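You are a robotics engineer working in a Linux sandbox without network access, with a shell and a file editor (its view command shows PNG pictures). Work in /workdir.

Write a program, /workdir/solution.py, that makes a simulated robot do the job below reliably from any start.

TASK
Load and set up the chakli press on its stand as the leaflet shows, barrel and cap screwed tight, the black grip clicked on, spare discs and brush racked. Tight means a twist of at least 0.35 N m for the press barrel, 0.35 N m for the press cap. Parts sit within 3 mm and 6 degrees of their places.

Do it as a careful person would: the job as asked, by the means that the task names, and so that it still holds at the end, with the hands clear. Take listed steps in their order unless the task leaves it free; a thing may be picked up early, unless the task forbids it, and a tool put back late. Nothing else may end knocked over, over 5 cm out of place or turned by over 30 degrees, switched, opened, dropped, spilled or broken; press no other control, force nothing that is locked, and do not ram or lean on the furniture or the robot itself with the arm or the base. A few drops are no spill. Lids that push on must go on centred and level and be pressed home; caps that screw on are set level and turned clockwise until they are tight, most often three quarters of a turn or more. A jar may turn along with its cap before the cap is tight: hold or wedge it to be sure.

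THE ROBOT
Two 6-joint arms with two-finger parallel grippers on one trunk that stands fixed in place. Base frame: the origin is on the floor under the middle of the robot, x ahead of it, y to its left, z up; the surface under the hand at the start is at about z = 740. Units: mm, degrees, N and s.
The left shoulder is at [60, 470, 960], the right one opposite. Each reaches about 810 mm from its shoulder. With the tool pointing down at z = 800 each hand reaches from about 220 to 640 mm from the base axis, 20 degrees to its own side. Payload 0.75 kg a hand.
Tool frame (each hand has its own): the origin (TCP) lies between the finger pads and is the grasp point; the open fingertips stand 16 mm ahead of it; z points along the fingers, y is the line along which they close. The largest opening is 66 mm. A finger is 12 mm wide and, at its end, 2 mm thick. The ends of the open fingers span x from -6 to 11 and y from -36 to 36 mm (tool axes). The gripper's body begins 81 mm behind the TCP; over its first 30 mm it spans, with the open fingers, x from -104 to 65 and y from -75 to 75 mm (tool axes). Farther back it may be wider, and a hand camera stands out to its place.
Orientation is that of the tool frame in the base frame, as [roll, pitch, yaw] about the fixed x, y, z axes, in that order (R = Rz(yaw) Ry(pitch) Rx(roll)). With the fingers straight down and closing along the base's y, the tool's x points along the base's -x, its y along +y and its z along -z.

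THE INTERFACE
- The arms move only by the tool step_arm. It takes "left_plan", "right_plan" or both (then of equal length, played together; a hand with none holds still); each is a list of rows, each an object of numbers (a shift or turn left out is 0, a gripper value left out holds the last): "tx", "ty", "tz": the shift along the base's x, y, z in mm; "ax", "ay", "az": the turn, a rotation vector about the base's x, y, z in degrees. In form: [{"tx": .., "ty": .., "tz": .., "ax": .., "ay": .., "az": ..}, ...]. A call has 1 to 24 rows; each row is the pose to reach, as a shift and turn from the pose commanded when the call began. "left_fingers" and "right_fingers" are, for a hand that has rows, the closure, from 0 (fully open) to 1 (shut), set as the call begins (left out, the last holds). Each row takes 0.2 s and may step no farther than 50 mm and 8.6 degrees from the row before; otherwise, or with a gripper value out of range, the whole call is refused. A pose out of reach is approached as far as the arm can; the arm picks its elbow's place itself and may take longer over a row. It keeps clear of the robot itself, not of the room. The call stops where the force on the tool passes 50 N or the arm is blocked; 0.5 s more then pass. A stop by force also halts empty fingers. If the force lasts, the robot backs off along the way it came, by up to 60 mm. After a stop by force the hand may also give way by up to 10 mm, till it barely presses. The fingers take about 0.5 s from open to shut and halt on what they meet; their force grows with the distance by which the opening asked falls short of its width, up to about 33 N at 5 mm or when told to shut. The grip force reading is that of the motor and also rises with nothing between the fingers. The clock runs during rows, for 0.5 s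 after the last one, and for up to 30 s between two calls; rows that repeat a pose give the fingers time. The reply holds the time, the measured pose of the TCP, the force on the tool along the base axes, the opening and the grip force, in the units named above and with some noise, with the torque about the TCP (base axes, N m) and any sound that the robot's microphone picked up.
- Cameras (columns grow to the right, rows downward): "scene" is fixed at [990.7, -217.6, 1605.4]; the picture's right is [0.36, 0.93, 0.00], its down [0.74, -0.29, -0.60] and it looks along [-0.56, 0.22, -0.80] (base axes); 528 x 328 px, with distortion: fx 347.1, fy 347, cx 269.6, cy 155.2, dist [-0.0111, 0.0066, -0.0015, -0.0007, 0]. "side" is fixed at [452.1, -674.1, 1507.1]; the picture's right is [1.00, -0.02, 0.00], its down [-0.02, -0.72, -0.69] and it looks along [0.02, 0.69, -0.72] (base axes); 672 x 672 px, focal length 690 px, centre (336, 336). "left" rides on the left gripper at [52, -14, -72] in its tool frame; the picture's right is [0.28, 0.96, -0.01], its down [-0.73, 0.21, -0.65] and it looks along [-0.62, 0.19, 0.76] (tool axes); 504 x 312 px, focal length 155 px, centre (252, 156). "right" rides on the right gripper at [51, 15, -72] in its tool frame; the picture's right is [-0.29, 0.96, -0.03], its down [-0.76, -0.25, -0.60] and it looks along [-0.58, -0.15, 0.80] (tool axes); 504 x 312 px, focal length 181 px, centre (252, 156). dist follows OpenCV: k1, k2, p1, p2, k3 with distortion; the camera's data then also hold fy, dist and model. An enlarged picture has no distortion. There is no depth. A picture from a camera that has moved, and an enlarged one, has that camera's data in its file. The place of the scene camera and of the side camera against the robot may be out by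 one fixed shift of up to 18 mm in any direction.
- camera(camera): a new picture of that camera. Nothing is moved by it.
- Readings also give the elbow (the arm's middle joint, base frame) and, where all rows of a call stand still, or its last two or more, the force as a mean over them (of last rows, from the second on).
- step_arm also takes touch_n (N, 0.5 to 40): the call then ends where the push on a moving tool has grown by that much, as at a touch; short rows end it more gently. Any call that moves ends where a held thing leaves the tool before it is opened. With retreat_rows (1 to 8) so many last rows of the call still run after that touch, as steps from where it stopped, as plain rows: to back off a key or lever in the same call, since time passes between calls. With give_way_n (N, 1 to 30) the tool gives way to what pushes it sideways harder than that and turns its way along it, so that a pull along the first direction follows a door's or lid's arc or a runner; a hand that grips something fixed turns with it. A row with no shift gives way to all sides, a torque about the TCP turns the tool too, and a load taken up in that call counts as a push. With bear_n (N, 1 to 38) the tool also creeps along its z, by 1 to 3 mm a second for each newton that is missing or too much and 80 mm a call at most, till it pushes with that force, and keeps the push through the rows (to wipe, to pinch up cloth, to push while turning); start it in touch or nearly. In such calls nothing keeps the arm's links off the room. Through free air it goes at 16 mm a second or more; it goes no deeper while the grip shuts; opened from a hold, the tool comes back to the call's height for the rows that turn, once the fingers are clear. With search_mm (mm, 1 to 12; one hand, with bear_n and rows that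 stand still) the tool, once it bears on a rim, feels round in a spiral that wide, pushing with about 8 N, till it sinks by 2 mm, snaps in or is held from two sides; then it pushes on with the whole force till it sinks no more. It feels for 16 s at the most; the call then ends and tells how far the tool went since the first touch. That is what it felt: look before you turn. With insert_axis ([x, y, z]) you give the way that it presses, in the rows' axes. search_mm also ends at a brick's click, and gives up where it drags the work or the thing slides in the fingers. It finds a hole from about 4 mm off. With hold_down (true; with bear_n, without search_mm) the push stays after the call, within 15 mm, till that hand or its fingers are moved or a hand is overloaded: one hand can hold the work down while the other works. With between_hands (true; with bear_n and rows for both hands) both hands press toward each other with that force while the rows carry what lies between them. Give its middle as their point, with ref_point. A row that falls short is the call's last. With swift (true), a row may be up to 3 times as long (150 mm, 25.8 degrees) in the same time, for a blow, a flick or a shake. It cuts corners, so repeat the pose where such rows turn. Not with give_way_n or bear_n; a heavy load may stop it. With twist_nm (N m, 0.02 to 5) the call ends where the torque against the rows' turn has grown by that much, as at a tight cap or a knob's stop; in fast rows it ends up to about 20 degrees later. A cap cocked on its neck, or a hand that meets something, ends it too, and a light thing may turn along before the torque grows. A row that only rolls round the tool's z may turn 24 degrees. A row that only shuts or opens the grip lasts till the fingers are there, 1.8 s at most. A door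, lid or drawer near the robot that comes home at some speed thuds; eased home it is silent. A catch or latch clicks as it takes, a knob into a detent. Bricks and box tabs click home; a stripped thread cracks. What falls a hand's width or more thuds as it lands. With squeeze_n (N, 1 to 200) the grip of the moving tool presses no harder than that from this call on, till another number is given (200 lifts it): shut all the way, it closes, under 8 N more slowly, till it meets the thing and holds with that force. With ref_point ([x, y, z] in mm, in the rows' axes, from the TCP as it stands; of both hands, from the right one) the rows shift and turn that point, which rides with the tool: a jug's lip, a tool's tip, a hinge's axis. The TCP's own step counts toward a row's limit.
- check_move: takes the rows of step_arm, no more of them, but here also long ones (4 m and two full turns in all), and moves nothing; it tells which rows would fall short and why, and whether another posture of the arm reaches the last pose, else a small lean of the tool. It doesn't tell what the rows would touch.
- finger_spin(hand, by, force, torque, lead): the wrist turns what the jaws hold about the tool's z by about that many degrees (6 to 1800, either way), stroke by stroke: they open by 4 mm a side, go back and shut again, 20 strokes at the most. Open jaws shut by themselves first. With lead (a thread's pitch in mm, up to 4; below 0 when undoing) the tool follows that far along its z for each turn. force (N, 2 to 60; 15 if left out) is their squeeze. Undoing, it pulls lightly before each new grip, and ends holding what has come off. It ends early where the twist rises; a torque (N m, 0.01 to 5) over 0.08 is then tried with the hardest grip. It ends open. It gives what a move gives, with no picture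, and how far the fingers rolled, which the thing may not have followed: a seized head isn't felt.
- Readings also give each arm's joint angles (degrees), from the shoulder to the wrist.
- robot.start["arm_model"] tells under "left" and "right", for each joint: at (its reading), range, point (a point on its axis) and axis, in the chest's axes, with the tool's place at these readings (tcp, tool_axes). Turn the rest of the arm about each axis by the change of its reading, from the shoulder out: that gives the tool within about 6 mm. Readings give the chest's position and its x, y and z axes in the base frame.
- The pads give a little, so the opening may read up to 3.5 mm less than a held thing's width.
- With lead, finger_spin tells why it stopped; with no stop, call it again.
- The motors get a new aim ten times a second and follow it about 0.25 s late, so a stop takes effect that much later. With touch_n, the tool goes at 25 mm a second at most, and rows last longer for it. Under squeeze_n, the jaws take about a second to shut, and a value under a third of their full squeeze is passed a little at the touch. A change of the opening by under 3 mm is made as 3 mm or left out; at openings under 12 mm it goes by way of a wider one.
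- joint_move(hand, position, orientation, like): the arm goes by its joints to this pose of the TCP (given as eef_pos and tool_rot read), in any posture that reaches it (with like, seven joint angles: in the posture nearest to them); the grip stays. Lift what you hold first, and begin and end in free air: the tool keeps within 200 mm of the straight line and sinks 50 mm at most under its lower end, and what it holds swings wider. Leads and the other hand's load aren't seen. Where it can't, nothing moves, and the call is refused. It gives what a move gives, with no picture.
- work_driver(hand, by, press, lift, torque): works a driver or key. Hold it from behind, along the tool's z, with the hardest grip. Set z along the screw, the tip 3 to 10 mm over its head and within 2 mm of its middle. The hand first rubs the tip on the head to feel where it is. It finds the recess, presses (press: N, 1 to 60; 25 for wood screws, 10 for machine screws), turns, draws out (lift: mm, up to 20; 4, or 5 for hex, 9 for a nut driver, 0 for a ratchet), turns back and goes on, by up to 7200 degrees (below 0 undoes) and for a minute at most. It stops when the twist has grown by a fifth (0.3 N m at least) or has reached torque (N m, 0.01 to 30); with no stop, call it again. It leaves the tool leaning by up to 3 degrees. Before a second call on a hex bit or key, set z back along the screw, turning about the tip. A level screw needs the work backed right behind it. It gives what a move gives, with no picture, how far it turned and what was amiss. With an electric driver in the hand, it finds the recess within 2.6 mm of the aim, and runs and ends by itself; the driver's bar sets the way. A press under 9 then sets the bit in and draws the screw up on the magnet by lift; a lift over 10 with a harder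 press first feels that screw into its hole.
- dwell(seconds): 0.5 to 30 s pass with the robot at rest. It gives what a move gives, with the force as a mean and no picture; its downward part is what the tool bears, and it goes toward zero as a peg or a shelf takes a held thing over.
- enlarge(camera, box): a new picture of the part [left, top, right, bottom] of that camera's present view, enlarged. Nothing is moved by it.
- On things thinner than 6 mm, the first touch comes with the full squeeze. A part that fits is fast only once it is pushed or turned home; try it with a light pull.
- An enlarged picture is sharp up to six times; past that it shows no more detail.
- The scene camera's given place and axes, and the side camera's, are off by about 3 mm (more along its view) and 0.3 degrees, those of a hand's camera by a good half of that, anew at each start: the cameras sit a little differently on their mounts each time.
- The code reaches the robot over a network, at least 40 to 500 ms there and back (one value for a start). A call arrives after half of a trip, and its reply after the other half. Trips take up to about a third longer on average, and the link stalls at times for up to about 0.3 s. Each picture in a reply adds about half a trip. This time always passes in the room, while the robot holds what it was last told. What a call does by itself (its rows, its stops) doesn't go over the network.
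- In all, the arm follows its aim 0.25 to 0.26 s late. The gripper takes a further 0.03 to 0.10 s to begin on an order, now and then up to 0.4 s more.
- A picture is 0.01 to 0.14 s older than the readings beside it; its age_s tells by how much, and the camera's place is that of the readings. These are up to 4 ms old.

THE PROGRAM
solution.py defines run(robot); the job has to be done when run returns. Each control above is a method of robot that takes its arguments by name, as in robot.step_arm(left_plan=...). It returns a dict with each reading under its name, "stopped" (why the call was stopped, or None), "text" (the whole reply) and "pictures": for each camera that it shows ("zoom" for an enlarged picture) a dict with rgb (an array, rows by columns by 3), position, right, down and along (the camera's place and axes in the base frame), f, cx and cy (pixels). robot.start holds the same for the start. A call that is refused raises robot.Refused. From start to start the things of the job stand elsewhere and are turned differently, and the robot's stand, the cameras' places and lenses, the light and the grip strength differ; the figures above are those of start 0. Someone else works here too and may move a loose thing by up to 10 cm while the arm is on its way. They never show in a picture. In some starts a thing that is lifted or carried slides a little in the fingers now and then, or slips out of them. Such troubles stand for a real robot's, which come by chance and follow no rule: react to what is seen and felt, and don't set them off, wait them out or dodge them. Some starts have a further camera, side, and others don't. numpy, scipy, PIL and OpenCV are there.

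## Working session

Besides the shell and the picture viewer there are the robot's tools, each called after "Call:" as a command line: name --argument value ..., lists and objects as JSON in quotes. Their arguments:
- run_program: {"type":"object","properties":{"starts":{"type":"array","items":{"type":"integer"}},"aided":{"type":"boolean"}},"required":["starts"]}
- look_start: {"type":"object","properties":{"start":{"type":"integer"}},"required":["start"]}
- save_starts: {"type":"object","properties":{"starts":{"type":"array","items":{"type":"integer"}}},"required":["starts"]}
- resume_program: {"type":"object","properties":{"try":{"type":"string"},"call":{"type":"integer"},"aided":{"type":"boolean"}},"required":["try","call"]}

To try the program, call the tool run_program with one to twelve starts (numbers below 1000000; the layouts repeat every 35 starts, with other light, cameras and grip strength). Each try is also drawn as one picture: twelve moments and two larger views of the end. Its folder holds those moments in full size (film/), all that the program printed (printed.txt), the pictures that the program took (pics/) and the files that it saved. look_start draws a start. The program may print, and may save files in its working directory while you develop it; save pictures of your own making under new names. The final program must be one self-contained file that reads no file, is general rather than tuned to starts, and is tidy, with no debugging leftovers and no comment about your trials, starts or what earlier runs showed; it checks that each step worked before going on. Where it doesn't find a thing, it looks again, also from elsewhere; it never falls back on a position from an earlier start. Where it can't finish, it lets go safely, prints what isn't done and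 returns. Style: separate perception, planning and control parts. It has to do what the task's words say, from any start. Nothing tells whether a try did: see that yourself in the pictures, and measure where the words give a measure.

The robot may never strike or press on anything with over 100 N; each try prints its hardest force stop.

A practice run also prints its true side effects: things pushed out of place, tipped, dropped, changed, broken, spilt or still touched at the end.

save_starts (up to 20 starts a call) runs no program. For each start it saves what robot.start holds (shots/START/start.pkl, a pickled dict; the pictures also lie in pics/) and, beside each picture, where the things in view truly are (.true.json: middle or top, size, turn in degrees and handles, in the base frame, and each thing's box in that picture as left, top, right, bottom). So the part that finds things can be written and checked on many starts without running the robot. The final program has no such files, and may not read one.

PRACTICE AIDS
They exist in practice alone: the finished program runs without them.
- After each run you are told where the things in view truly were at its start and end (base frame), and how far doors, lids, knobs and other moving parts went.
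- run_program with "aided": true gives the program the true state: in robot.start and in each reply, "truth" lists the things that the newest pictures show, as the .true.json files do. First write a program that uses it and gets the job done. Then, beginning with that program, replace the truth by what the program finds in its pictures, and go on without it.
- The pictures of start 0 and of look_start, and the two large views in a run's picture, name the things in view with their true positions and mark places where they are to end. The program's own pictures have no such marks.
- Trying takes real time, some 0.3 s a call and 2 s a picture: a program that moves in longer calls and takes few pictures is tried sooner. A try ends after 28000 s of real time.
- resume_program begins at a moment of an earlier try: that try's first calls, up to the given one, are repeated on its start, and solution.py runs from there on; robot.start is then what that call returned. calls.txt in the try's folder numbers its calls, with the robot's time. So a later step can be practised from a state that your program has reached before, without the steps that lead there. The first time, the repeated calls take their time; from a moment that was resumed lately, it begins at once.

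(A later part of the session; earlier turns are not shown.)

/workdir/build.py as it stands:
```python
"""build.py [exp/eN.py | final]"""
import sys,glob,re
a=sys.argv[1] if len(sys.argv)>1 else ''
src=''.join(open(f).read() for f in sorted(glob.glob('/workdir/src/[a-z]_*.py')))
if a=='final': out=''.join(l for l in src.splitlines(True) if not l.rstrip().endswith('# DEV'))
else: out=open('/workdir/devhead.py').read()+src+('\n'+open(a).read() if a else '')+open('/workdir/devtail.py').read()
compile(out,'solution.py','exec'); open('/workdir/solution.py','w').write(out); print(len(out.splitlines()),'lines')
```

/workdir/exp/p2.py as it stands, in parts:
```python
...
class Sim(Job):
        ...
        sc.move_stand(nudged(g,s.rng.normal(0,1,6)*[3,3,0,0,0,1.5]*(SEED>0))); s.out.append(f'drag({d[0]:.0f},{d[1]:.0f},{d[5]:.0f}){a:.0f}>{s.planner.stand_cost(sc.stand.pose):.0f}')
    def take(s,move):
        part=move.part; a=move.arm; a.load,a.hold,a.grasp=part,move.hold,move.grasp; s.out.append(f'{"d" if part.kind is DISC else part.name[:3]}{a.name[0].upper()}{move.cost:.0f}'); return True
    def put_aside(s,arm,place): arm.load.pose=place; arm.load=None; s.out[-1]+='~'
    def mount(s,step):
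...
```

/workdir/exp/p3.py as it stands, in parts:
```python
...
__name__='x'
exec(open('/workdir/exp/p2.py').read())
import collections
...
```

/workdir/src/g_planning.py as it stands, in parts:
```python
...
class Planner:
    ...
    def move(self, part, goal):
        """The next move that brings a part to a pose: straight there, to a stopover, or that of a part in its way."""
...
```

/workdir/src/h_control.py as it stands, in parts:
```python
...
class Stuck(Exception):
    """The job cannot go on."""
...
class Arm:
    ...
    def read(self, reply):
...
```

```bash
cd /workdir && python - <<'EOF'
s=open('exp/p2.py').read()
s=s.replace("""    def take(s,move):
""","""    def take(s,move):
        if not np.isfinite(move.cost): raise Stuck('x')
""")
open('exp/p2.py','w').write(s)
EOF
(python exp/p3.py runs/026_start12 runs/027_start10 > v/p3a.txt &  python exp/p3.py runs/027_start22 runs/028_start0 > v/p3b.txt; wait); cat v/p3a.txt v/p3b.txt | sort | cut -c1-200
```

```text
barrel 0 L0 L0 L0 L0
barrel 0 L1 L1 L3 L3
barrel 180 L16~>L3 L17~>L3 L16~>L3 L16~>L3
barrel 180 L17~>L4 L18~>L4 L18~>L4 L18~>L4
barrel 86 L5 L3 L5 L4
barrel 86 L7 L4 L11~>L4 L13~>L4
black grip 150 R16 R25~>L4 L21~>R3 R19~>L3
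black grip 150 R17 R39~>R15 X(527,-179) R18
black grip 180 L21~>L3 R39~>R15 L24~>R3 X(414,-66)
black grip 180 L21~>L3 X(459,-96) X(491,-152) X(464,-149)
black grip 81 R23~>L3 L12 R9 X(336,20)
black grip 81 R6 R11 R11 R9
brush 88 R5 R5 L13~>L1 X(357,-47)
brush 88 X(465,14) R8 R15~>R6 R15~>R6
cap 180 L22~>L4 L23~>L4 L23~>R5 L24~>R5
cap 180 L23~>L4 L22~>L4 L22~>L4 L22~>L4
cap 25 L1 L1 L2 R1
cap 25 L1 L1 L3 L2
cap 90 L5 L10 R12 L9
cap 90 L9 L4 L7 L19
dough 90 L4 L4 L4 L5
dough 90 L4 L5 R8 L4
plunger 102 X(315,-7) L4 L8 L4
plunger 102 X(370,-25) L11 L1~>L6 L3~>L5
ring 150 L21~>L5 L23~>L5 L27~>R7 L26~>R7
ring 150 X(473,60) L22~>L6 L28~>L6 R21~>R4
ring 180 L31~>R7 L28~>R7 L28~>R7 L31~>R7
ring 180 X(461,-11) X(478,57) R25~>R4 X(564,1)
ring 32 L2 L1 L1 L1
ring 32 L4 R1 L3 L3
ring 90 L5 L18~>L5 L5 R6
ring 90 R18~>R5 L20~>L6 R18~>R4 R4
spare disc 0 L9 L9 R13~>R0 L9
spare disc 0 X(532,-159) X(494,-176) X(494,-160) R9
star disc 0 R1 R1 R6 R5
star disc 0 R6 R5 R5 R5
star disc 30 R1 R2 R2 R1
star disc 30 R2 R2 R2 R1
wing grip 0 L8 L6 R10 R8
wing grip 0 L8 L8 L8 L7
wing grip 15 L3 L3 R5 R4
wing grip 15 L4 L4 L2 L5
```

```bash
cd /workdir && python build.py exp/slip.py && python lint.py; ls runs | tail -3
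```

```text
2793 lines
036_start33
036_start5
036_start8
```

Call:
run_program --starts '[12,33,2,10,17,22,0,5,8,15,23,28]' --aided true

```text
start 12: the program ran to its end; ended at 1986 s after 923 calls; force stops 0; side effects: none; picture: runs/037_start12/film.png
truly, at the start (base frame, mm): press stand middle [391.0, -2.0, 764.0], turned -15.0 degrees; steel press disc middle [375.0, -305.0, 775.0], turned 98.0 degrees; steel press disc middle [404.0, -301.0, 775.0], turned 98.0 degrees; steel press disc middle [432.0, -298.0, 775.0], turned 98.0 degrees; steel press disc middle [461.0, -294.0, 775.0], turned 98.0 degrees; steel press disc middle [490.0, -290.0, 775.0], turned 98.0 degrees; steel press disc middle [518.0, -286.0, 775.0], turned 98.0 degrees; six sided press ring middle [515.0, 289.0, 763.0], turned -69.0 degrees; brass star disc middle [331.0, -221.0, 764.0], turned -70.0 degrees; dough roll middle [576.0, 410.0, 770.0], turned -17.0 degrees; press plunger middle [393.0, 421.0, 797.0], turned 74.0 degrees; steel wing grip middle [327.0, 306.0, 765.0], turned 85.0 degrees; blue disc brush middle [473.0, -211.0, 795.0], turned 55.0 degrees; press barrel middle [482.0, 381.0, 780.0], turned -129.0 degrees; press cap middle [454.0, 230.0, 768.0], turned -150.0 degrees; black palm grip middle [408.0, -184.0, 767.0], turned 133.0 degrees
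truly, at the end (base frame, mm): press stand middle [374.0, -6.0, 764.0], turned -16.0 degrees; steel press disc middle [375.0, -305.0, 775.0], turned 98.0 degrees; steel press disc middle [404.0, -301.0, 775.0], turned 98.0 degrees; steel press disc middle [432.0, -298.0, 775.0], turned 98.0 degrees; steel press disc middle [461.0, -294.0, 775.0], turned 98.0 degrees; steel press disc middle [490.0, -290.0, 775.0], turned 98.0 degrees; steel press disc middle [518.0, -286.0, 775.0], turned 98.0 degrees; six sided press ring middle [366.0, -34.0, 769.0], turned -77.0 degrees; brass star disc middle [365.0, -34.0, 767.0], turned -57.0 degrees; dough roll middle [367.0, -34.0, 797.0], turned -67.0 degrees; press plunger middle [366.0, -34.0, 867.0], turned -40.0 degrees; steel wing grip middle [365.0, -33.0, 839.0], turned 166.0 degrees; blue disc brush middle [434.0, -75.0, 808.0], turned 170.0 degrees; press barrel middle [366.0, -34.0, 811.0], turned -132.0 degrees; press cap middle [366.0, -34.0, 855.0], turned -51.0 degrees; black palm grip middle [366.0, -34.0, 909.0], turned 170.0 degrees

start 33: the program ran to its end; ended at 1261 s after 672 calls; force stops 0; side effects: none; picture: runs/037_start33/film.png
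truly, at the start (base frame, mm): press stand middle [377.0, 43.0, 761.0], turned -4.0 degrees; steel press disc middle [384.0, -268.0, 773.0], turned 95.0 degrees; steel press disc middle [414.0, -265.0, 773.0], turned 95.0 degrees; steel press disc middle [444.0, -262.0, 773.0], turned 95.0 degrees; steel press disc middle [474.0, -260.0, 773.0], turned 95.0 degrees; steel press disc middle [504.0, -257.0, 773.0], turned 95.0 degrees; steel press disc middle [534.0, -254.0, 773.0], turned 95.0 degrees; six sided press ring middle [544.0, 175.0, 760.0], turned 4.0 degrees; brass star disc middle [333.0, -175.0, 760.0], turned -81.0 degrees; dough roll middle [278.0, 199.0, 767.0], turned -64.0 degrees; press plunger middle [540.0, 261.0, 795.0], turned 124.0 degrees; steel wing grip middle [362.0, 322.0, 762.0], turned 72.0 degrees; blue disc brush middle [494.0, -176.0, 793.0], turned -129.0 degrees; press barrel middle [588.0, 404.0, 773.0], turned 78.0 degrees; press cap middle [451.0, 236.0, 765.0], turned 81.0 degrees; black palm grip middle [415.0, -193.0, 764.0], turned -125.0 degrees
truly, at the end (base frame, mm): press stand middle [362.0, -5.0, 761.0], turned -10.0 degrees; steel press disc middle [384.0, -268.0, 773.0], turned 95.0 degrees; steel press disc middle [414.0, -265.0, 773.0], turned 95.0 degrees; steel press disc middle [444.0, -262.0, 773.0], turned 95.0 degrees; steel press disc middle [474.0, -260.0, 773.0], turned 95.0 degrees; steel press disc middle [504.0, -257.0, 773.0], turned 95.0 degrees; steel press disc middle [534.0, -254.0, 773.0], turned 95.0 degrees; six sided press ring middle [357.0, -35.0, 766.0], turned -11.0 degrees; brass star disc middle [356.0, -35.0, 764.0], turned -85.0 degrees; dough roll middle [356.0, -35.0,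 795.0], turned 55.0 degrees; press plunger middle [357.0, -35.0, 868.0], turned 125.0 degrees; steel wing grip middle [357.0, -36.0, 839.0], turned 171.0 degrees; blue disc brush middle [566.0, -195.0, 756.0], turned 63.0 degrees; press barrel middle [357.0, -35.0, 810.0], turned 29.0 degrees; press cap middle [357.0, -35.0, 856.0], turned -32.0 degrees; black palm grip middle [478.0, -199.0, 764.0], turned 162.0 degrees
Stopped, because the black grip cannot be reached. Not done: spare disc, spare disc, spare disc, spare disc, spare disc, spare disc, black grip, brush.

start 2: the program ran to its end; ended at 310 s after 152 calls; force stops 0; side effects: none; picture: runs/037_start2/film.png
truly, at the start (base frame, mm): press stand middle [503.0, 11.0, 772.0], turned -75.0 degrees; steel press disc middle [439.0, -303.0, 783.0], turned 97.0 degrees; steel press disc middle [469.0, -300.0, 783.0], turned 97.0 degrees; steel press disc middle [498.0, -296.0, 783.0], turned 97.0 degrees; steel press disc middle [527.0, -293.0, 783.0], turned 97.0 degrees; steel press disc middle [557.0, -289.0, 783.0], turned 97.0 degrees; steel press disc middle [586.0, -286.0, 783.0], turned 97.0 degrees; six sided press ring middle [534.0, 209.0, 771.0], turned 0.0 degrees; brass star disc middle [390.0, -221.0, 771.0], turned 82.0 degrees; dough roll middle [452.0, 305.0, 791.0], turned -38.0 degrees; press plunger middle [427.0, 474.0, 761.0], turned 55.0 degrees; steel wing grip middle [335.0, 267.0, 773.0], turned -95.0 degrees; blue disc brush middle [543.0, -181.0, 803.0], turned 61.0 degrees; press barrel middle [551.0, 358.0, 788.0], turned 67.0 degrees; press cap middle [420.0, 217.0, 776.0], turned 43.0 degrees; black palm grip middle [347.0, -54.0, 763.0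], turned -108.0 degrees
truly, at the end (base frame, mm): press stand middle [579.0, 34.0, 772.0], turned -73.0 degrees; steel press disc middle [439.0, -303.0, 783.0], turned 97.0 degrees; steel press disc middle [469.0, -300.0, 783.0], turned 97.0 degrees; steel press disc middle [498.0, -296.0, 783.0], turned 97.0 degrees; steel press disc middle [527.0, -293.0, 783.0], turned 97.0 degrees; steel press disc middle [557.0, -289.0, 783.0], turned 97.0 degrees; steel press disc middle [586.0, -286.0, 783.0], turned 97.0 degrees; six sided press ring middle [534.0, 209.0, 771.0], turned 0.0 degrees; brass star disc middle [390.0, -221.0, 771.0], turned 82.0 degrees; dough roll middle [452.0, 305.0, 791.0], turned -38.0 degrees; press plunger middle [427.0, 474.0, 761.0], turned 55.0 degrees; steel wing grip middle [335.0, 267.0, 773.0], turned -95.0 degrees; blue disc brush middle [543.0, -181.0, 803.0], turned 61.0 degrees; press barrel middle [551.0, 358.0, 788.0], turned 67.0 degrees; press cap middle [420.0, 217.0, 776.0], turned 43.0 degrees; black palm grip middle [538.0, -417.0, 763.0], turned -149.0 degrees
Stopped, because the stand could not be taken. Not done: spare disc, spare disc, spare disc, spare disc, spare disc, spare disc, ring, star disc, barrel, dough, plunger, wing grip, cap, black grip, brush.

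start 10: the program ran to its end; ended at 595 s after 364 calls; force stops 0; side effects: none; picture: runs/037_start10/film.png
truly, at the start (base frame, mm): press stand middle [455.0, 82.0, 765.0], turned -103.0 degrees; steel press disc middle [350.0, -258.0, 776.0], turned 94.0 degrees; steel press disc middle [378.0, -256.0, 776.0], turned 94.0 degrees; steel press disc middle [407.0, -254.0, 776.0], turned 94.0 degrees; steel press disc middle [436.0, -252.0, 776.0], turned 94.0 degrees; steel press disc middle [465.0, -250.0, 776.0], turned 94.0 degrees; steel press disc middle [494.0, -249.0, 776.0], turned 94.0 degrees; six sided press ring middle [496.0, 260.0, 764.0], turned -92.0 degrees; brass star disc middle [303.0, -171.0, 764.0], turned 78.0 degrees; dough roll middle [335.0, 225.0, 783.0], turned -31.0 degrees; press plunger middle [342.0, 552.0, 755.0], turned 129.0 degrees; steel wing grip middle [308.0, 340.0, 767.0], turned 92.0 degrees; blue disc brush middle [451.0, -151.0, 795.0], turned -165.0 degrees; press barrel middle [447.0, 403.0, 781.0], turned 15.0 degrees; press cap middle [381.0, 261.0, 769.0], turned 136.0 degrees; black palm grip middle [399.0, -163.0, 768.0], turned -1.0 degrees
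truly, at the end (base frame, mm): press stand middle [342.0, 26.0, 765.0], turned -103.0 degrees; steel press disc middle [350.0, -258.0, 776.0], turned 94.0 degrees; steel press disc middle [378.0, -256.0, 776.0], turned 94.0 degrees; steel press disc middle [407.0, -254.0, 776.0], turned 94.0 degrees; steel press disc middle [436.0, -252.0, 776.0], turned 94.0 degrees; steel press disc middle [465.0, -250.0, 776.0], turned 94.0 degrees; steel press disc middle [494.0, -249.0, 776.0], turned 94.0 degrees; six sided press ring middle [313.0, 33.0, 770.0], turned -163.0 degrees; brass star disc middle [316.0, 31.0, 773.0], turned 22.0 degrees; dough roll middle [335.0, 225.0, 783.0], turned -31.0 degrees; press plunger middle [342.0, 552.0, 755.0], turned 129.0 degrees; steel wing grip middle [308.0, 340.0, 767.0], turned 92.0 degrees; blue disc brush middle [451.0, -151.0, 795.0], turned -165.0 degrees; press barrel middle [448.0, 400.0, 781.0], turned -48.0 degrees; press cap middle [381.0, 261.0, 769.0], turned 136.0 degrees; black palm grip middle [399.0, -163.0, 768.0], turned -1.0 degrees
Stopped, because the star disc does not sit in its place. Not done: spare disc, spare disc, spare disc, spare disc, spare disc, spare disc, star disc, barrel, dough, plunger, wing grip, cap, black grip, brush.

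start 17: the program ran to its end; ended at 680 s after 343 calls; force stops 0; side effects: press barrel on the floor; picture: runs/037_start17/film.png
truly, at the start (base frame, mm): press stand middle [448.0, -31.0, 766.0], turned 104.0 degrees; steel press disc middle [412.0, -315.0, 778.0], turned 87.0 degrees; steel press disc middle [442.0, -317.0, 778.0], turned 87.0 degrees; steel press disc middle [472.0, -318.0, 778.0], turned 87.0 degrees; steel press disc middle [502.0, -320.0, 778.0], turned 87.0 degrees; steel press disc middle [531.0, -321.0, 778.0], turned 87.0 degrees; steel press disc middle [561.0, -322.0, 778.0], turned 87.0 degrees; six sided press ring middle [534.0, 193.0, 765.0], turned 89.0 degrees; brass star disc middle [381.0, -225.0, 766.0], turned 116.0 degrees; dough roll middle [632.0, 345.0, 761.0], turned 94.0 degrees; press plunger middle [436.0, 320.0, 800.0], turned 110.0 degrees; steel wing grip middle [334.0, 224.0, 768.0], turned 85.0 degrees; blue disc brush middle [541.0, -243.0, 798.0], turned -96.0 degrees; press barrel middle [504.0, 329.0, 781.0], turned 119.0 degrees; press cap middle [450.0, 151.0, 770.0], turned 45.0 degrees; black palm grip middle [453.0, -210.0, 769.0], turned 25.0 degrees
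truly, at the end (base frame, mm): press stand middle [355.0, -31.0, 766.0], turned 110.0 degrees; steel press disc middle [412.0, -315.0, 778.0], turned 87.0 degrees; steel press disc middle [442.0, -317.0, 778.0], turned 87.0 degrees; steel press disc middle [472.0, -318.0, 778.0], turned 87.0 degrees; steel press disc middle [502.0, -320.0, 778.0], turned 87.0 degrees; steel press disc middle [531.0, -321.0, 778.0], turned 87.0 degrees; steel press disc middle [561.0, -322.0, 778.0], turned 87.0 degrees; six sided press ring middle [383.0, -20.0, 771.0], turned 50.0 degrees; brass star disc middle [383.0, -21.0, 770.0], turned -180.0 degrees; dough roll middle [632.0, 345.0, 761.0], turned 94.0 degrees; press plunger middle [436.0, 320.0, 800.0], turned 110.0 degrees; steel wing grip middle [334.0, 224.0, 768.0], turned 85.0 degrees; blue disc brush middle [541.0, -243.0, 798.0], turned -96.0 degrees; press barrel middle [527.0, 1403.0, 30.0], turned 47.0 degrees; press cap middle [450.0, 151.0, 770.0], turned 45.0 degrees; black palm grip middle [453.0, -210.0, 769.0], turned 25.0 degrees
Stopped, because not found: barrel. Not done: spare disc, spare disc, spare disc, spare disc, spare disc, spare disc, barrel, dough, plunger, wing grip, cap, black grip, brush.

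start 22: the program ran to its end; ended at 1099 s after 477 calls; force stops 0; side effects: none; picture: runs/037_start22/film.png
truly, at the start (base frame, mm): press stand middle [412.0, -26.0, 756.0], turned -44.0 degrees; steel press disc middle [417.0, -340.0, 767.0], turned 95.0 degrees; steel press disc middle [465.0, -350.0, 767.0], turned 94.0 degrees; steel press disc middle [493.0, -348.0, 767.0], turned 94.0 degrees; steel press disc middle [522.0, -346.0, 767.0], turned 94.0 degrees; steel press disc middle [550.0, -344.0, 767.0], turned 94.0 degrees; steel press disc middle [597.0, -333.0, 767.0], turned 96.0 degrees; six sided press ring middle [537.0, 141.0, 754.0], turned -149.0 degrees; brass star disc middle [395.0, -265.0, 755.0], turned 118.0 degrees; dough roll middle [478.0, 412.0, 751.0], turned 176.0 degrees; press plunger middle [434.0, 249.0, 787.0], turned -81.0 degrees; steel wing grip middle [355.0, 235.0, 756.0], turned 87.0 degrees; blue disc brush middle [570.0, -243.0, 786.0], turned -149.0 degrees; press barrel middle [590.0, 370.0, 766.0], turned 41.0 degrees; press cap middle [462.0, 171.0, 759.0], turned 76.0 degrees; black palm grip middle [465.0, -271.0, 758.0], turned -55.0 degrees
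truly, at the end (base frame, mm): press stand middle [411.0, -28.0, 756.0], turned -46.0 degrees; steel press disc middle [417.0, -340.0, 767.0], turned 95.0 degrees; steel press disc middle [465.0, -350.0, 767.0], turned 94.0 degrees; steel press disc middle [493.0, -348.0, 767.0], turned 94.0 degrees; steel press disc middle [522.0, -346.0, 767.0], turned 94.0 degrees; steel press disc middle [550.0, -344.0, 767.0], turned 94.0 degrees; steel press disc middle [597.0, -333.0, 767.0], turned 96.0 degrees; six sided press ring middle [390.0, -48.0, 761.0], turned -168.0 degrees; brass star disc middle [389.0, -49.0, 759.0], turned 172.0 degrees; dough roll middle [391.0, -49.0, 788.0], turned 118.0 degrees; press plunger middle [555.0, 94.0, 752.0], turned 163.0 degrees; steel wing grip middle [355.0, 235.0, 756.0], turned 87.0 degrees; blue disc brush middle [570.0, -243.0, 786.0], turned -149.0 degrees; press barrel middle [390.0, -48.0, 802.0], turned 123.0 degrees; press cap middle [462.0, 171.0, 759.0], turned 76.0 degrees; black palm grip middle [465.0, -271.0, 758.0], turned -55.0 degrees
Stopped, because not found: plunger. Not done: spare disc, spare disc, spare disc, spare disc, spare disc, spare disc, plunger, wing grip, cap, black grip, brush.

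start 0: the program ran to its end; ended at 588 s after 338 calls; force stops 0; side effects: none; picture: runs/037_start0/film.png
truly, at the start (base frame, mm): press stand middle [443.0, -49.0, 763.0], turned 11.0 degrees; steel press disc middle [485.0, -364.0, 775.0], turned 92.0 degrees; steel press disc middle [515.0, -362.0, 775.0], turned 92.0 degrees; steel press disc middle [545.0, -361.0, 775.0], turned 92.0 degrees; steel press disc middle [576.0, -360.0, 775.0], turned 92.0 degrees; steel press disc middle [606.0, -359.0, 775.0], turned 92.0 degrees; steel press disc middle [636.0, -357.0, 775.0], turned 92.0 degrees; six sided press ring middle [536.0, 157.0, 760.0], turned 96.0 degrees; brass star disc middle [442.0, -271.0, 762.0], turned 55.0 degrees; dough roll middle [409.0, 297.0, 781.0], turned 97.0 degrees; press plunger middle [484.0, 222.0, 796.0], turned 31.0 degrees; steel wing grip middle [357.0, 193.0, 762.0], turned -91.0 degrees; blue disc brush middle [615.0, -284.0, 795.0], turned 88.0 degrees; press barrel middle [619.0, 381.0, 767.0], turned 29.0 degrees; press cap middle [480.0, 110.0, 765.0], turned 47.0 degrees; black palm grip middle [547.0, -250.0, 766.0], turned 60.0 degrees
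truly, at the end (base frame, mm): press stand middle [408.0, -46.0, 763.0], turned 9.0 degrees; steel press disc middle [485.0, -364.0, 775.0], turned 92.0 degrees; steel press disc middle [515.0, -362.0, 775.0], turned 92.0 degrees; steel press disc middle [545.0, -361.0, 775.0], turned 92.0 degrees; steel press disc middle [576.0, -360.0, 775.0], turned 92.0 degrees; steel press disc middle [606.0, -358.0, 775.0], turned 92.0 degrees; steel press disc middle [636.0, -357.0, 775.0], turned 92.0 degrees; six sided press ring middle [414.0, -76.0, 768.0], turned 9.0 degrees; brass star disc middle [411.0, -76.0, 771.0], turned 70.0 degrees; dough roll middle [409.0, 297.0, 781.0], turned 97.0 degrees; press plunger middle [485.0, 222.0, 796.0], turned 31.0 degrees; steel wing grip middle [357.0, 193.0, 762.0], turned -91.0 degrees; blue disc brush middle [615.0, -284.0, 795.0], turned 88.0 degrees; press barrel middle [619.0, 381.0, 767.0], turned 29.0 degrees; press cap middle [480.0, 110.0, 765.0], turned 47.0 degrees; black palm grip middle [547.0, -250.0, 766.0], turned 60.0 degrees
Stopped, because the star disc does not sit in its place. Not done: spare disc, spare disc, spare disc, spare disc, spare disc, spare disc, star disc, barrel, dough, plunger, wing grip, cap, black grip, brush.

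start 5: the program ran to its end; ended at 588 s after 239 calls; force stops 0; side effects: none; picture: runs/037_start5/film.png
truly, at the start (base frame, mm): press stand middle [441.0, 119.0, 769.0], turned -5.0 degrees; steel press disc middle [429.0, -222.0, 781.0], turned 98.0 degrees; steel press disc middle [459.0, -218.0, 781.0], turned 98.0 degrees; steel press disc middle [489.0, -214.0, 781.0], turned 98.0 degrees; steel press disc middle [519.0, -210.0, 781.0], turned 98.0 degrees; steel press disc middle [549.0, -206.0, 781.0], turned 98.0 degrees; steel press disc middle [579.0, -202.0, 781.0], turned 98.0 degrees; six sided press ring middle [535.0, 309.0, 767.0], turned -149.0 degrees; brass star disc middle [378.0, -132.0, 768.0], turned -75.0 degrees; dough roll middle [306.0, 470.0, 787.0], turned -58.0 degrees; press plunger middle [553.0, 421.0, 802.0], turned -126.0 degrees; steel wing grip middle [336.0, 375.0, 768.0], turned -89.0 degrees; blue disc brush middle [537.0, -125.0, 801.0], turned -136.0 degrees; press barrel middle [511.0, 481.0, 784.0], turned 169.0 degrees; press cap middle [445.0, 264.0, 772.0], turned 156.0 degrees; black palm grip middle [456.0, -94.0, 772.0], turned -76.0 degrees
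truly, at the end (base frame, mm): press stand middle [441.0, 119.0, 769.0], turned -5.0 degrees; steel press disc middle [429.0, -222.0, 781.0], turned 98.0 degrees; steel press disc middle [459.0, -218.0, 781.0], turned 98.0 degrees; steel press disc middle [489.0, -214.0, 781.0], turned 98.0 degrees; steel press disc middle [519.0, -210.0, 781.0], turned 98.0 degrees; steel press disc middle [549.0, -206.0, 781.0], turned 98.0 degrees; steel press disc middle [579.0, -202.0, 781.0], turned 98.0 degrees; six sided press ring middle [535.0, 309.0, 767.0], turned -149.0 degrees; brass star disc middle [378.0, -132.0, 768.0], turned -75.0 degrees; dough roll middle [306.0, 470.0, 787.0], turned -58.0 degrees; press plunger middle [553.0, 421.0, 802.0], turned -126.0 degrees; steel wing grip middle [336.0, 375.0, 768.0], turned -89.0 degrees; blue disc brush middle [537.0, -125.0, 801.0], turned -136.0 degrees; press barrel middle [511.0, 481.0, 784.0], turned 169.0 degrees; press cap middle [445.0, 264.0, 772.0], turned 156.0 degrees; black palm grip middle [456.0, -94.0, 772.0], turned -76.0 degrees
Stopped, because not found: spare disc. Not done: the whole job.

start 8: the program ran to its end; ended at 638 s after 320 calls; force stops 0; side effects: none; picture: runs/037_start8/film.png
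truly, at the start (base frame, mm): press stand middle [430.0, -9.0, 760.0], turned 97.0 degrees; steel press disc middle [486.0, -306.0, 772.0], turned 97.0 degrees; steel press disc middle [517.0, -302.0, 772.0], turned 97.0 degrees; steel press disc middle [548.0, -299.0, 772.0], turned 97.0 degrees; steel press disc middle [579.0, -295.0, 772.0], turned 97.0 degrees; steel press disc middle [610.0, -291.0, 772.0], turned 97.0 degrees; steel press disc middle [640.0, -288.0, 772.0], turned 97.0 degrees; six sided press ring middle [545.0, 168.0, 757.0], turned 145.0 degrees; brass star disc middle [437.0, -213.0, 759.0], turned 95.0 degrees; dough roll middle [358.0, 338.0, 778.0], turned -106.0 degrees; press plunger middle [427.0, 146.0, 793.0], turned -111.0 degrees; steel wing grip middle [377.0, 237.0, 758.0], turned 85.0 degrees; blue disc brush middle [588.0, -190.0, 793.0], turned 14.0 degrees; press barrel middle [511.0, 281.0, 775.0], turned -171.0 degrees; press cap middle [467.0, 197.0, 762.0], turned -59.0 degrees; black palm grip middle [493.0, -195.0, 763.0], turned -41.0 degrees
truly, at the end (base frame, mm): press stand middle [378.0, -25.0, 760.0], turned 99.0 degrees; steel press disc middle [486.0, -306.0, 772.0], turned 97.0 degrees; steel press disc middle [517.0, -302.0, 772.0], turned 97.0 degrees; steel press disc middle [548.0, -299.0, 772.0], turned 97.0 degrees; steel press disc middle [579.0, -295.0, 772.0], turned 97.0 degrees; steel press disc middle [610.0, -291.0, 772.0], turned 97.0 degrees; steel press disc middle [640.0, -288.0, 772.0], turned 97.0 degrees; six sided press ring middle [409.0, -21.0, 765.0], turned 99.0 degrees; brass star disc middle [412.0, -21.0, 769.0], turned 139.0 degrees; dough roll middle [358.0, 338.0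, 778.0], turned -106.0 degrees; press plunger middle [427.0, 146.0, 793.0], turned -111.0 degrees; steel wing grip middle [377.0, 237.0, 758.0], turned 85.0 degrees; blue disc brush middle [588.0, -190.0, 793.0], turned 14.0 degrees; press barrel middle [511.0, 284.0, 775.0], turned 128.0 degrees; press cap middle [467.0, 197.0, 762.0], turned -59.0 degrees; black palm grip middle [493.0, -195.0, 763.0], turned -41.0 degrees
Stopped, because the star disc does not sit in its place. Not done: spare disc, spare disc, spare disc, spare disc, spare disc, spare disc, star disc, barrel, dough, plunger, wing grip, cap, black grip, brush.

start 15: the program ran to its end; ended at 716 s after 378 calls; force stops 0; side effects: none; picture: runs/037_start15/film.png
truly, at the start (base frame, mm): press stand middle [555.0, -115.0, 756.0], turned -1.0 degrees; steel press disc middle [427.0, -414.0, 767.0], turned 97.0 degrees; steel press disc middle [476.0, -394.0, 768.0], turned 98.0 degrees; steel press disc middle [506.0, -390.0, 768.0], turned 98.0 degrees; steel press disc middle [537.0, -386.0, 768.0], turned 98.0 degrees; steel press disc middle [568.0, -381.0, 768.0], turned 98.0 degrees; steel press disc middle [618.0, -360.0, 767.0], turned 103.0 degrees; six sided press ring middle [583.0, 154.0, 754.0], turned -3.0 degrees; brass star disc middle [394.0, -311.0, 755.0], turned 107.0 degrees; dough roll middle [382.0, 312.0, 774.0], turned 62.0 degrees; press plunger middle [650.0, 292.0, 777.0], turned 3.0 degrees; steel wing grip middle [379.0, 199.0, 756.0], turned 114.0 degrees; blue disc brush middle [570.0, -284.0, 788.0], turned -69.0 degrees; press barrel middle [574.0, 311.0, 772.0], turned 94.0 degrees; press cap middle [568.0, 18.0, 746.0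], turned -82.0 degrees; black palm grip middle [471.0, -303.0, 758.0], turned 108.0 degrees
truly, at the end (base frame, mm): press stand middle [412.0, -44.0, 756.0], turned -6.0 degrees; steel press disc middle [427.0, -414.0, 767.0], turned 97.0 degrees; steel press disc middle [476.0, -394.0, 768.0], turned 98.0 degrees; steel press disc middle [506.0, -390.0, 768.0], turned 98.0 degrees; steel press disc middle [537.0, -386.0, 768.0], turned 98.0 degrees; steel press disc middle [568.0, -381.0, 768.0], turned 98.0 degrees; steel press disc middle [618.0, -360.0, 767.0], turned 103.0 degrees; six sided press ring middle [409.0, -75.0, 761.0], turned -7.0 degrees; brass star disc middle [409.0, -72.0, 764.0], turned 97.0 degrees; dough roll middle [382.0, 312.0, 774.0], turned 62.0 degrees; press plunger middle [650.0, 292.0, 777.0], turned 3.0 degrees; steel wing grip middle [379.0, 199.0, 756.0], turned 114.0 degrees; blue disc brush middle [570.0, -284.0, 788.0], turned -69.0 degrees; press barrel middle [579.0, 311.0, 772.0], turned 27.0 degrees; press cap middle [517.0, 251.0, 759.0], turned -129.0 degrees; black palm grip middle [528.0, -306.0, 758.0], turned 111.0 degrees
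Stopped, because the star disc does not sit in its place. Not done: spare disc, spare disc, spare disc, spare disc, spare disc, spare disc, star disc, barrel, dough, plunger, wing grip, cap, black grip, brush.

start 23: the program ran to its end; ended at 885 s after 426 calls; force stops 0; side effects: none; picture: runs/037_start23/film.png
truly, at the start (base frame, mm): press stand middle [525.0, -94.0, 769.0], turned -174.0 degrees; steel press disc middle [432.0, -389.0, 781.0], turned 79.0 degrees; steel press disc middle [462.0, -395.0, 781.0], turned 79.0 degrees; steel press disc middle [492.0, -400.0, 781.0], turned 79.0 degrees; steel press disc middle [522.0, -406.0, 781.0], turned 79.0 degrees; steel press disc middle [552.0, -412.0, 781.0], turned 79.0 degrees; steel press disc middle [582.0, -417.0, 781.0], turned 79.0 degrees; six sided press ring middle [566.0, 129.0, 767.0], turned 71.0 degrees; brass star disc middle [405.0, -290.0, 769.0], turned -103.0 degrees; dough roll middle [466.0, 309.0, 787.0], turned -79.0 degrees; press plunger middle [549.0, 328.0, 803.0], turned 44.0 degrees; steel wing grip middle [361.0, 231.0, 768.0], turned 67.0 degrees; blue disc brush middle [576.0, -337.0, 802.0], turned 104.0 degrees; press barrel middle [631.0, 282.0, 782.0], turned 51.0 degrees; press cap middle [510.0, 37.0, 760.0], turned 94.0 degrees; black palm grip middle [495.0, -316.0, 772.0], turned -18.0 degrees
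truly, at the end (base frame, mm): press stand middle [421.0, -91.0, 769.0], turned -163.0 degrees; steel press disc middle [432.0, -389.0, 781.0], turned 79.0 degrees; steel press disc middle [462.0, -395.0, 781.0], turned 79.0 degrees; steel press disc middle [492.0, -400.0, 781.0], turned 79.0 degrees; steel press disc middle [522.0, -406.0, 781.0], turned 79.0 degrees; steel press disc middle [552.0, -412.0, 781.0], turned 79.0 degrees; steel press disc middle [582.0, -417.0, 781.0], turned 79.0 degrees; six sided press ring middle [412.0, -62.0, 775.0], turned -44.0 degrees; brass star disc middle [414.0, -59.0, 778.0], turned -84.0 degrees; dough roll middle [466.0, 309.0, 787.0], turned -79.0 degrees; press plunger middle [549.0, 328.0, 803.0], turned 44.0 degrees; steel wing grip middle [361.0, 231.0, 768.0], turned 67.0 degrees; blue disc brush middle [576.0, -337.0, 802.0], turned 104.0 degrees; press barrel middle [631.0, 282.0, 782.0], turned 51.0 degrees; press cap middle [509.0, 38.0, 760.0], turned 93.0 degrees; black palm grip middle [495.0, -316.0, 772.0], turned -18.0 degrees
Stopped, because the star disc does not sit in its place. Not done: spare disc, spare disc, spare disc, spare disc, spare disc, spare disc, star disc, barrel, dough, plunger, wing grip, cap, black grip, brush.

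start 28: the program ran to its end; ended at 831 s after 408 calls; force stops 0; side effects: none; picture: runs/037_start28/film.png
truly, at the start (base frame, mm): press stand middle [411.0, -86.0, 767.0], turned 55.0 degrees; steel press disc middle [373.0, -373.0, 778.0], turned 89.0 degrees; steel press disc middle [423.0, -384.0, 778.0], turned 92.0 degrees; steel press disc middle [452.0, -383.0, 778.0], turned 92.0 degrees; steel press disc middle [481.0, -382.0, 778.0], turned 92.0 degrees; steel press disc middle [510.0, -381.0, 778.0], turned 92.0 degrees; steel press disc middle [539.0, -380.0, 778.0], turned 92.0 degrees; six sided press ring middle [541.0, 122.0, 765.0], turned 143.0 degrees; brass star disc middle [352.0, -293.0, 766.0], turned 70.0 degrees; dough roll middle [465.0, 193.0, 785.0], turned -87.0 degrees; press plunger middle [357.0, 322.0, 787.0], turned 17.0 degrees; steel wing grip middle [340.0, 184.0, 767.0], turned 96.0 degrees; blue disc brush middle [497.0, -294.0, 797.0], turned -108.0 degrees; press barrel middle [577.0, 321.0, 778.0], turned 62.0 degrees; press cap middle [442.0, 112.0, 770.0], turned 59.0 degrees; black palm grip middle [447.0, -294.0, 769.0], turned -95.0 degrees
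truly, at the end (base frame, mm): press stand middle [411.0, -87.0, 767.0], turned 55.0 degrees; steel press disc middle [373.0, -373.0, 778.0], turned 89.0 degrees; steel press disc middle [423.0, -384.0, 778.0], turned 92.0 degrees; steel press disc middle [452.0, -383.0, 778.0], turned 92.0 degrees; steel press disc middle [481.0, -382.0, 778.0], turned 92.0 degrees; steel press disc middle [510.0, -381.0, 778.0], turned 92.0 degrees; steel press disc middle [539.0, -380.0, 778.0], turned 92.0 degrees; six sided press ring middle [435.0, -102.0, 772.0], turned 55.0 degrees; brass star disc middle [437.0, -104.0, 775.0], turned 55.0 degrees; dough roll middle [465.0, 193.0, 785.0], turned -87.0 degrees; press plunger middle [357.0, 322.0, 787.0], turned 17.0 degrees; steel wing grip middle [340.0, 184.0, 767.0], turned 96.0 degrees; blue disc brush middle [497.0, -294.0, 797.0], turned -108.0 degrees; press barrel middle [577.0, 321.0, 778.0], turned 62.0 degrees; press cap middle [442.0, 112.0, 770.0], turned 59.0 degrees; black palm grip middle [447.0, -294.0, 769.0], turned -95.0 degrees
Stopped, because the star disc does not sit in its place. Not done: spare disc, spare disc, spare disc, spare disc, spare disc, spare disc, star disc, barrel, dough, plunger, wing grip, cap, black grip, brush.
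```

```bash
cd /workdir && ./lg 037_start5 | cut -c1-170 | head -90; echo; ./lg 037_start2 | cut -c1-170 | tail -32
```

```text
8 fingers left 0.89 [0.8 -0.3 -0.6 0.0 0.0 0.0]
10 stand view left 0.85 [411] [-3.2 1.7 6.8 -0.1 0.7 -4.8]
12 stand view left 0.89 [524] [1.2 -3.1 0.6 0.0 -0.0 -0.0]
14 stand view left 0.86 [390] [-0.2 0.2 0.0 0.0 0.1 -0.0]
16 stand view left 0.83 [418] [-0.0 0.0 -0.0 -0. -0.1 -0.0]
18 stand view left 0.88 [388] [0.4 -0.0 0.0 0.2 -0.0 0.0]
21 stand view left 0.87 [419] [0.2 -0.1 -0.0 0.0 0.0 0.0]
23 stand view left 0.89 [390] [0.0 -0.2 0.0 0.1 0.1 0.0]
25 stand view left 0.89 [321] [0.2 -0.1 0.0 0.1 0.0 0.0]
33 fingers right 0.92 [1.9 -1.9 -3.8 -0.1 0.0 0.1]
35 stand view right 0.88 [519] [-3.1 -1.8 3.9 2.8 3.7 -4.3]
37 stand view right 0.88 [463] [0.2 -1.2 -1.1 -0.2 -0.2 -0.2]
39 stand view right 0.87 [437] [0.0 1.0 0.7 -0.0 -0.0 0.]
41 stand view right 0.83 [433] [-0.0 0.0 0.3 -0.1 -0.0 -0.0]
44 stand view right 0.88 [462] [-0.5 0.4 -0.1 0.1 0.1 0.1]
46 stand view right 0.86 [407] [-0.1 -0.2 0.2 0.1 0.1 0.0]
48 stand view right 0.85 [451] [-0.0 -0.1 0.0 -0.0 0.0 0.0]
82 table edge 0.73 256.6 3.5
82 found wing grip [336.67 373.2 770.1] [0. 0. 1.] 0.7 16.02
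82 found ring [534.44 306.2 767.5] [0. 0. 1.] 0.7 13.68
82 found barrel [513.04 477.7 782.4] [0.9 -0.2 0.0] 0.7 13.31
82 found cap [444.4 261.3 771.2] [0. 0. 1.] 0.69 12.77
82 found star disc [376.65 -134.9 768.8] [0. 0. 1.] 0.8 11.25
82 found black grip [456.25 -96.5 768.8] [0. 0. 1.] 0.8 10.19
82 found dough [307.5 467.95 786.7] [0. 0. 1.] 0.7 9.29
82 found plunger [554.69 417.4 798.] [-0. -0. 1.] 0.6 6.95
82 found spare disc [428.69 -224.9 779.5] [0.9 0.1 0.] 0.7 6.61
82 found spare disc [458.61 -220.9 779.2] [0.9 0.1 0.] 0.7 6.11
82 found spare disc [517.84 -213.1 779.1] [0.9 0.1 0.] 0.7 5.99
82 found spare disc [577.78 -204.9 777.9] [0.9 0.1 -0.] 0.7 5.77
82 found spare disc [488.47 -217.1 779.6] [0.9 0.1 0.] 0.6 5.3
82 found brush [535.88 -127.0 800.5] [0. 0. 1.] 0.5 3.96
82 found spare disc [500.12 -549.9 769.3] [0.6 0.7 -0.1] 0.5 1.95
88 see spare disc 0.36 308 [-2.6 -3.0 1.7] [-1.9 1.7 1.7]
92 see spare disc 0.78 330 [-0.3 0.5 -0.5] [-0. 0.0 -0.1]
96 see spare disc 0.79 330 [-0.3 0.5 -0.1] [0. -0.0 -0.3]
100 see spare disc 0.77 278 [-0.9 0.4 0.5] [-0.0 0.2 -0.4]
104 see spare disc 0.77 332 [0.1 1.0 -0.1] [-0.0 0.1 0.0]
108 see spare disc 0.81 348 [0.5 1.1 0.2] [-0.0 0.0 -0.0]
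112 see brush 0.6 492 [-0.32 -0.1 1.8] [0.7 -0.8 -0.0]
118 see plunger 0.69 930 [-0.1 0.2 1.1] [-0.1 0.2 0.0]
118 found spare disc [474.71 -599.5 772.9] [-0.9 0.3 0.] 0.4 1.3
124 see spare disc 0.3 300 [4.17 3.1 0.9] [-0.4 -1.2 -1.9]
124 found spare disc [670.43 158.8 767.5] [0.9 0.2 -0.] 0.4 1.26
130 see spare disc 0.39 336 [-4.1 0.6 6.1] [0.3 -1.7 -4.5]
164 found spare disc [653.8 174.15 764.8] [0.8 -0.3 0.4] 0.5 3.15
170 see spare disc 0.42 374 [-4.4 1.6 5.9] [0.1 0.5 0.0]
170 found spare disc [653.8 174.15 764.8] [0.8 -0.3 0.4] 0.5 3.15
174 see spare disc 0.37 372 [-2.7 0.1 -0.5] [-0.0 -0.4 -1.1]
174 found spare disc [628.89 119.5 764.4] [0.8 -0.0 0.5] 0.5 2.93
178 see spare disc 0.63 366 [0.6 -6.8 -6.1] [0.0 1.4 -0.0]
178 found spare disc [514.05 -592.1 763.5] [-0.0 0.9 0.2] 0.5 2.86
184 see spare disc 0.36 304 [3.2 0.1 -5.6] [5.9 0.0 -0.2]
218 found spare disc [380.09 -541.0 765.6] [-0.2 -0.8 0.4] 0.5 3.24
224 see spare disc 0.46 198 [-0.1 -0.2 -1.8] [1.9 0.5 1.7]
224 found spare disc [380.09 -541.0 765.6] [-0.2 -0.8 0.4] 0.5 3.24
228 see spare disc 0.11 442 [0.6 2.5 3.3] [0.2 -0.2 -1.6]
228 found spare disc [396.93 -574.5 764.3] [-0.0 -0.8 0.5] 0.5 2.88
232 see spare disc 0.28 444 [-0.0 -1.2 -0.1] [4.7 -0.1 0.2]
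232 found spare disc [332.49 377.7 783.4] [-0.4 0.3 0.7] 0.5 2.64
238 see spare disc 0.37 406 [1.8 -6.4 -6.1] [0.6 -0.4 2.2]
239 END mem 310

149 see stand 0.1 [380] [2.92 -10.4 0.7 -0.2]
151 see stand 0.16 [553] [23.0 7.1 0.1 0.3]
151 see stand 0.83 [557] [-0.1 0.0 0.7 -0.0]
151 drag [-140. -30. -0.] inf
151 drag [-140. -30. -0.] inf
151 MISHAP the stand could not be taken
151 stand shift [-220. -60. -0.] [] 189.54 0.48
151 drag [-220. -60. -0.] inf
151 drag [-220. -60. -0.] inf
151 drag [-220. -60. -0.] inf
151 MISHAP the stand could not be taken
151 stand shift [-220. -60. -0.] [] 189.54 0.48
151 drag [-220. -60. -0.] inf
151 drag [-220. -60. -0.] inf
151 drag [-220. -60. -0.] inf
151 MISHAP the stand could not be taken
151 stand shift [-220. -60. -0.] [] 189.54 0.48
151 drag [-220. -60. -0.] inf
151 drag [-220. -60. -0.] inf
151 drag [-220. -60. -0.] inf
151 MISHAP the stand could not be taken
151 stand shift [-220. -60. -0.] [] 189.54 0.48
151 drag [-220. -60. -0.] inf
151 drag [-220. -60. -0.] inf
151 drag [-220. -60. -0.] inf
151 MISHAP the stand could not be taken
151 stand shift [-220. -60. -0.] [] 189.54 0.48
151 drag [-220. -60. -0.] inf
151 drag [-220. -60. -0.] inf
151 drag [-220. -60. -0.] inf
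151 MISHAP the stand could not be taken
152 END mem 204
```

```bash
cd /workdir && ./lg 037_start10 | cut -c1-170 | sed -n '/INJECT cock/,$p' | grep -v "see stand" | head -70
```

```text
249 INJECT cock [2.27 -2.0 4.]
250 settle [-0.27 -1.2 -0.9 -0.0 0.0 0.1]
252 settle [-0.44 -0.6 0.7 -0.1 -0.0 -0.0]
254 settle [0.64 -0.9 -0.2 -0.0 -0.0 0.0]
256 settle [0.27 -0.5 0.1 -0.2 -0.0 -0.1]
265 see star disc 0.71 376 [0.4 0.1 -0.2] [-5.8 -9.2 1.4]
265 SITS star disc [2.54 -26.3 3.5] [2.9 -2.5 3.8] 11.03
265 SITS star disc [2.54 -26.3 3.5] [2.9 -2.5 3.8] 11.03
265 MISHAP the star disc does not sit in its place
270 see star disc 0.78 206 [0.2 -0.0 1.9] [-2.1 -2.7 -1.5]
272 see star disc 0.85 214 [0.0 -0.1 -0.1] [-3.6 -1.7 0.1]
272 see star disc 0.84 428 [-0.2 -0.2 -0.5] [-0.4 -0.2 0.1]
275 settle [0.96 -1.1 0.7 0.0 0.0 0.0]
277 settle [0.59 -0.1 0.4 -0.0 -0.2 0.1]
278 slid [-3.07 2.3 -0.] [-1.3 1.8 -1.8 0.4 0.1 0.1]
279 slid [-3.07 2.3 -0.] [-5.6 0.7 -2.3 0.2 0.1 -0.1]
280 slid [-3.07 2.3 -0.] [-7.5 3.1 -3.1 0.3 0.3 -0.2]
287 see star disc 0.8 380 [2.04 -2.2 4.6] [-10.5 -11.2 7.1]
287 SITS star disc [1.87 -27.2 3.6] [2.1 -1.6 3.9] 15.45
287 SITS star disc [1.87 -27.2 3.6] [2.1 -1.6 3.9] 15.45
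287 MISHAP the star disc does not sit in its place
289 see star disc 0.8 212 [0.54 0.1 0.7] [-0.7 -1.5 0.4]
291 see star disc 0.84 214 [-0.1 -0.4 -0.1] [0.0 0.0 -0.1]
291 see star disc 0.83 426 [0.0 0.2 0.1] [0.1 0.0 0.0]
294 settle [-2.12 1.0 -2.0 0.3 0.2 -0.0]
296 settle [0.8 -0.17 0.6 0.1 -0.0 0.0]
297 slid [-2.44 1.2 -0.] [-0.1 0.5 -1.1 -0.0 0.0 -0.0]
298 slid [-2.44 1.2 -0.] [-4.1 -0.4 -2.2 0.0 0.3 -0.4]
299 slid [-2.44 1.2 -0.] [-8.7 1.1 -3.4 0.2 0.4 -0.5]
306 see star disc 0.8 390 [2.46 -1.8 4.2] [-10.3 -11.8 4.6]
306 SITS star disc [2.06 -26.9 4.0] [2.4 -1.9 4.3] 15.74
306 SITS star disc [2.06 -26.9 4.0] [2.4 -1.9 4.3] 15.74
306 MISHAP the star disc does not sit in its place
308 see star disc 0.81 232 [0.0 0.3 0.9] [-1.1 -2.2 0.4]
310 see star disc 0.85 214 [0.0 0.1 -0.2] [0.2 0.7 -0.1]
310 see star disc 0.84 428 [-0.1 -0.4 -0.5] [-0.3 -0.1 0.0]
313 settle [0.05 -0.3 0.7 0.0 -0.3 -0.0]
314 slid [-2.29 1.7 -0.] [-1.4 1.7 -2.6 0.3 0.2 -0.1]
315 slid [-2.29 1.7 -0.] [-4.7 0.8 -2.8 0.0 0.1 -0.1]
316 slid [-2.29 1.7 -0.] [-6.5 2.5 -3.7 0.3 0.3 -0.4]
323 see star disc 0.83 402 [2.1 -1.6 4.3] [-10.4 -12.6 3.9]
323 SITS star disc [1.91 -27.2 3.8] [2.1 -1.7 4.1] 16.42
323 SITS star disc [1.91 -27.2 3.8] [2.1 -1.7 4.1] 16.42
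323 MISHAP the star disc does not sit in its place
325 see star disc 0.81 226 [0.0 0.0 0.2] [-0.1 -0.6 0.1]
327 see star disc 0.85 210 [0.2 0.2 0.4] [-0.2 -0.0 -0.0]
327 see star disc 0.84 424 [-0.2 -0.2 -0.5] [-0. 0.0 0.0]
330 settle [-1.24 -0.0 -3.2 0.0 0.0 -0.0]
332 settle [-0.09 -0.1 0.2 -0.0 0.1 -0.2]
333 slid [-2.15 1.4 -0.] [-1.9 2.1 -2.9 0.1 0.0 -0.1]
334 slid [-2.15 1.4 -0.] [-4.6 -0.4 -0.9 0.1 0.2 -0.0]
335 slid [-2.15 1.4 -0.] [-8.3 1.0 -3.5 0.3 0.5 -0.5]
342 see star disc 0.84 414 [2.0 -1.5 3.9] [-10.8 -13.2 4.0]
342 SITS star disc [1.87 -27.6 3.7] [1.7 -1.5 4.0] 17.1
342 SITS star disc [1.87 -27.6 3.7] [1.7 -1.5 4.0] 17.1
342 MISHAP the star disc does not sit in its place
344 see star disc 0.79 240 [0.2 -0.0 0.6] [-0.5 -0.5 0.0]
346 see star disc 0.84 236 [0.2 0.4 0.2] [0.5 0.6 -0.0]
346 see star disc 0.82 460 [-0.1 -0.3 -0.4] [-0.4 -0.3 0.0]
349 settle [-2.34 3.1 -2.8 0.5 0.1 0.0]
351 settle [-0.37 -1.1 0.8 -0.2 -0.0 -0.1]
353 settle [-0.84 -0.3 -0.9 -0.0 0.0 0.0]
354 slid [-2.17 1.3 -0.] [-1.6 1.4 -2.4 0.5 0.3 -0.0]
355 slid [-2.17 1.3 -0.] [-5.4 0.8 -2.9 0.4 0.3 -0.0]
356 slid [-2.17 1.3 -0.] [-7.1 2.7 -3.1 0.4 0.4 -0.2]
363 see star disc 0.84 408 [1.7 -1.4 4.0] [-10.8 -13.2 4.2]
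363 SITS star disc [1.68 -27.4 3.7] [2. -1.4 4.0] 17.16
363 SITS star disc [1.68 -27.4 3.7] [2. -1.4 4.0] 17.16
363 MISHAP the star disc does not sit in its place
364 END mem 206
```

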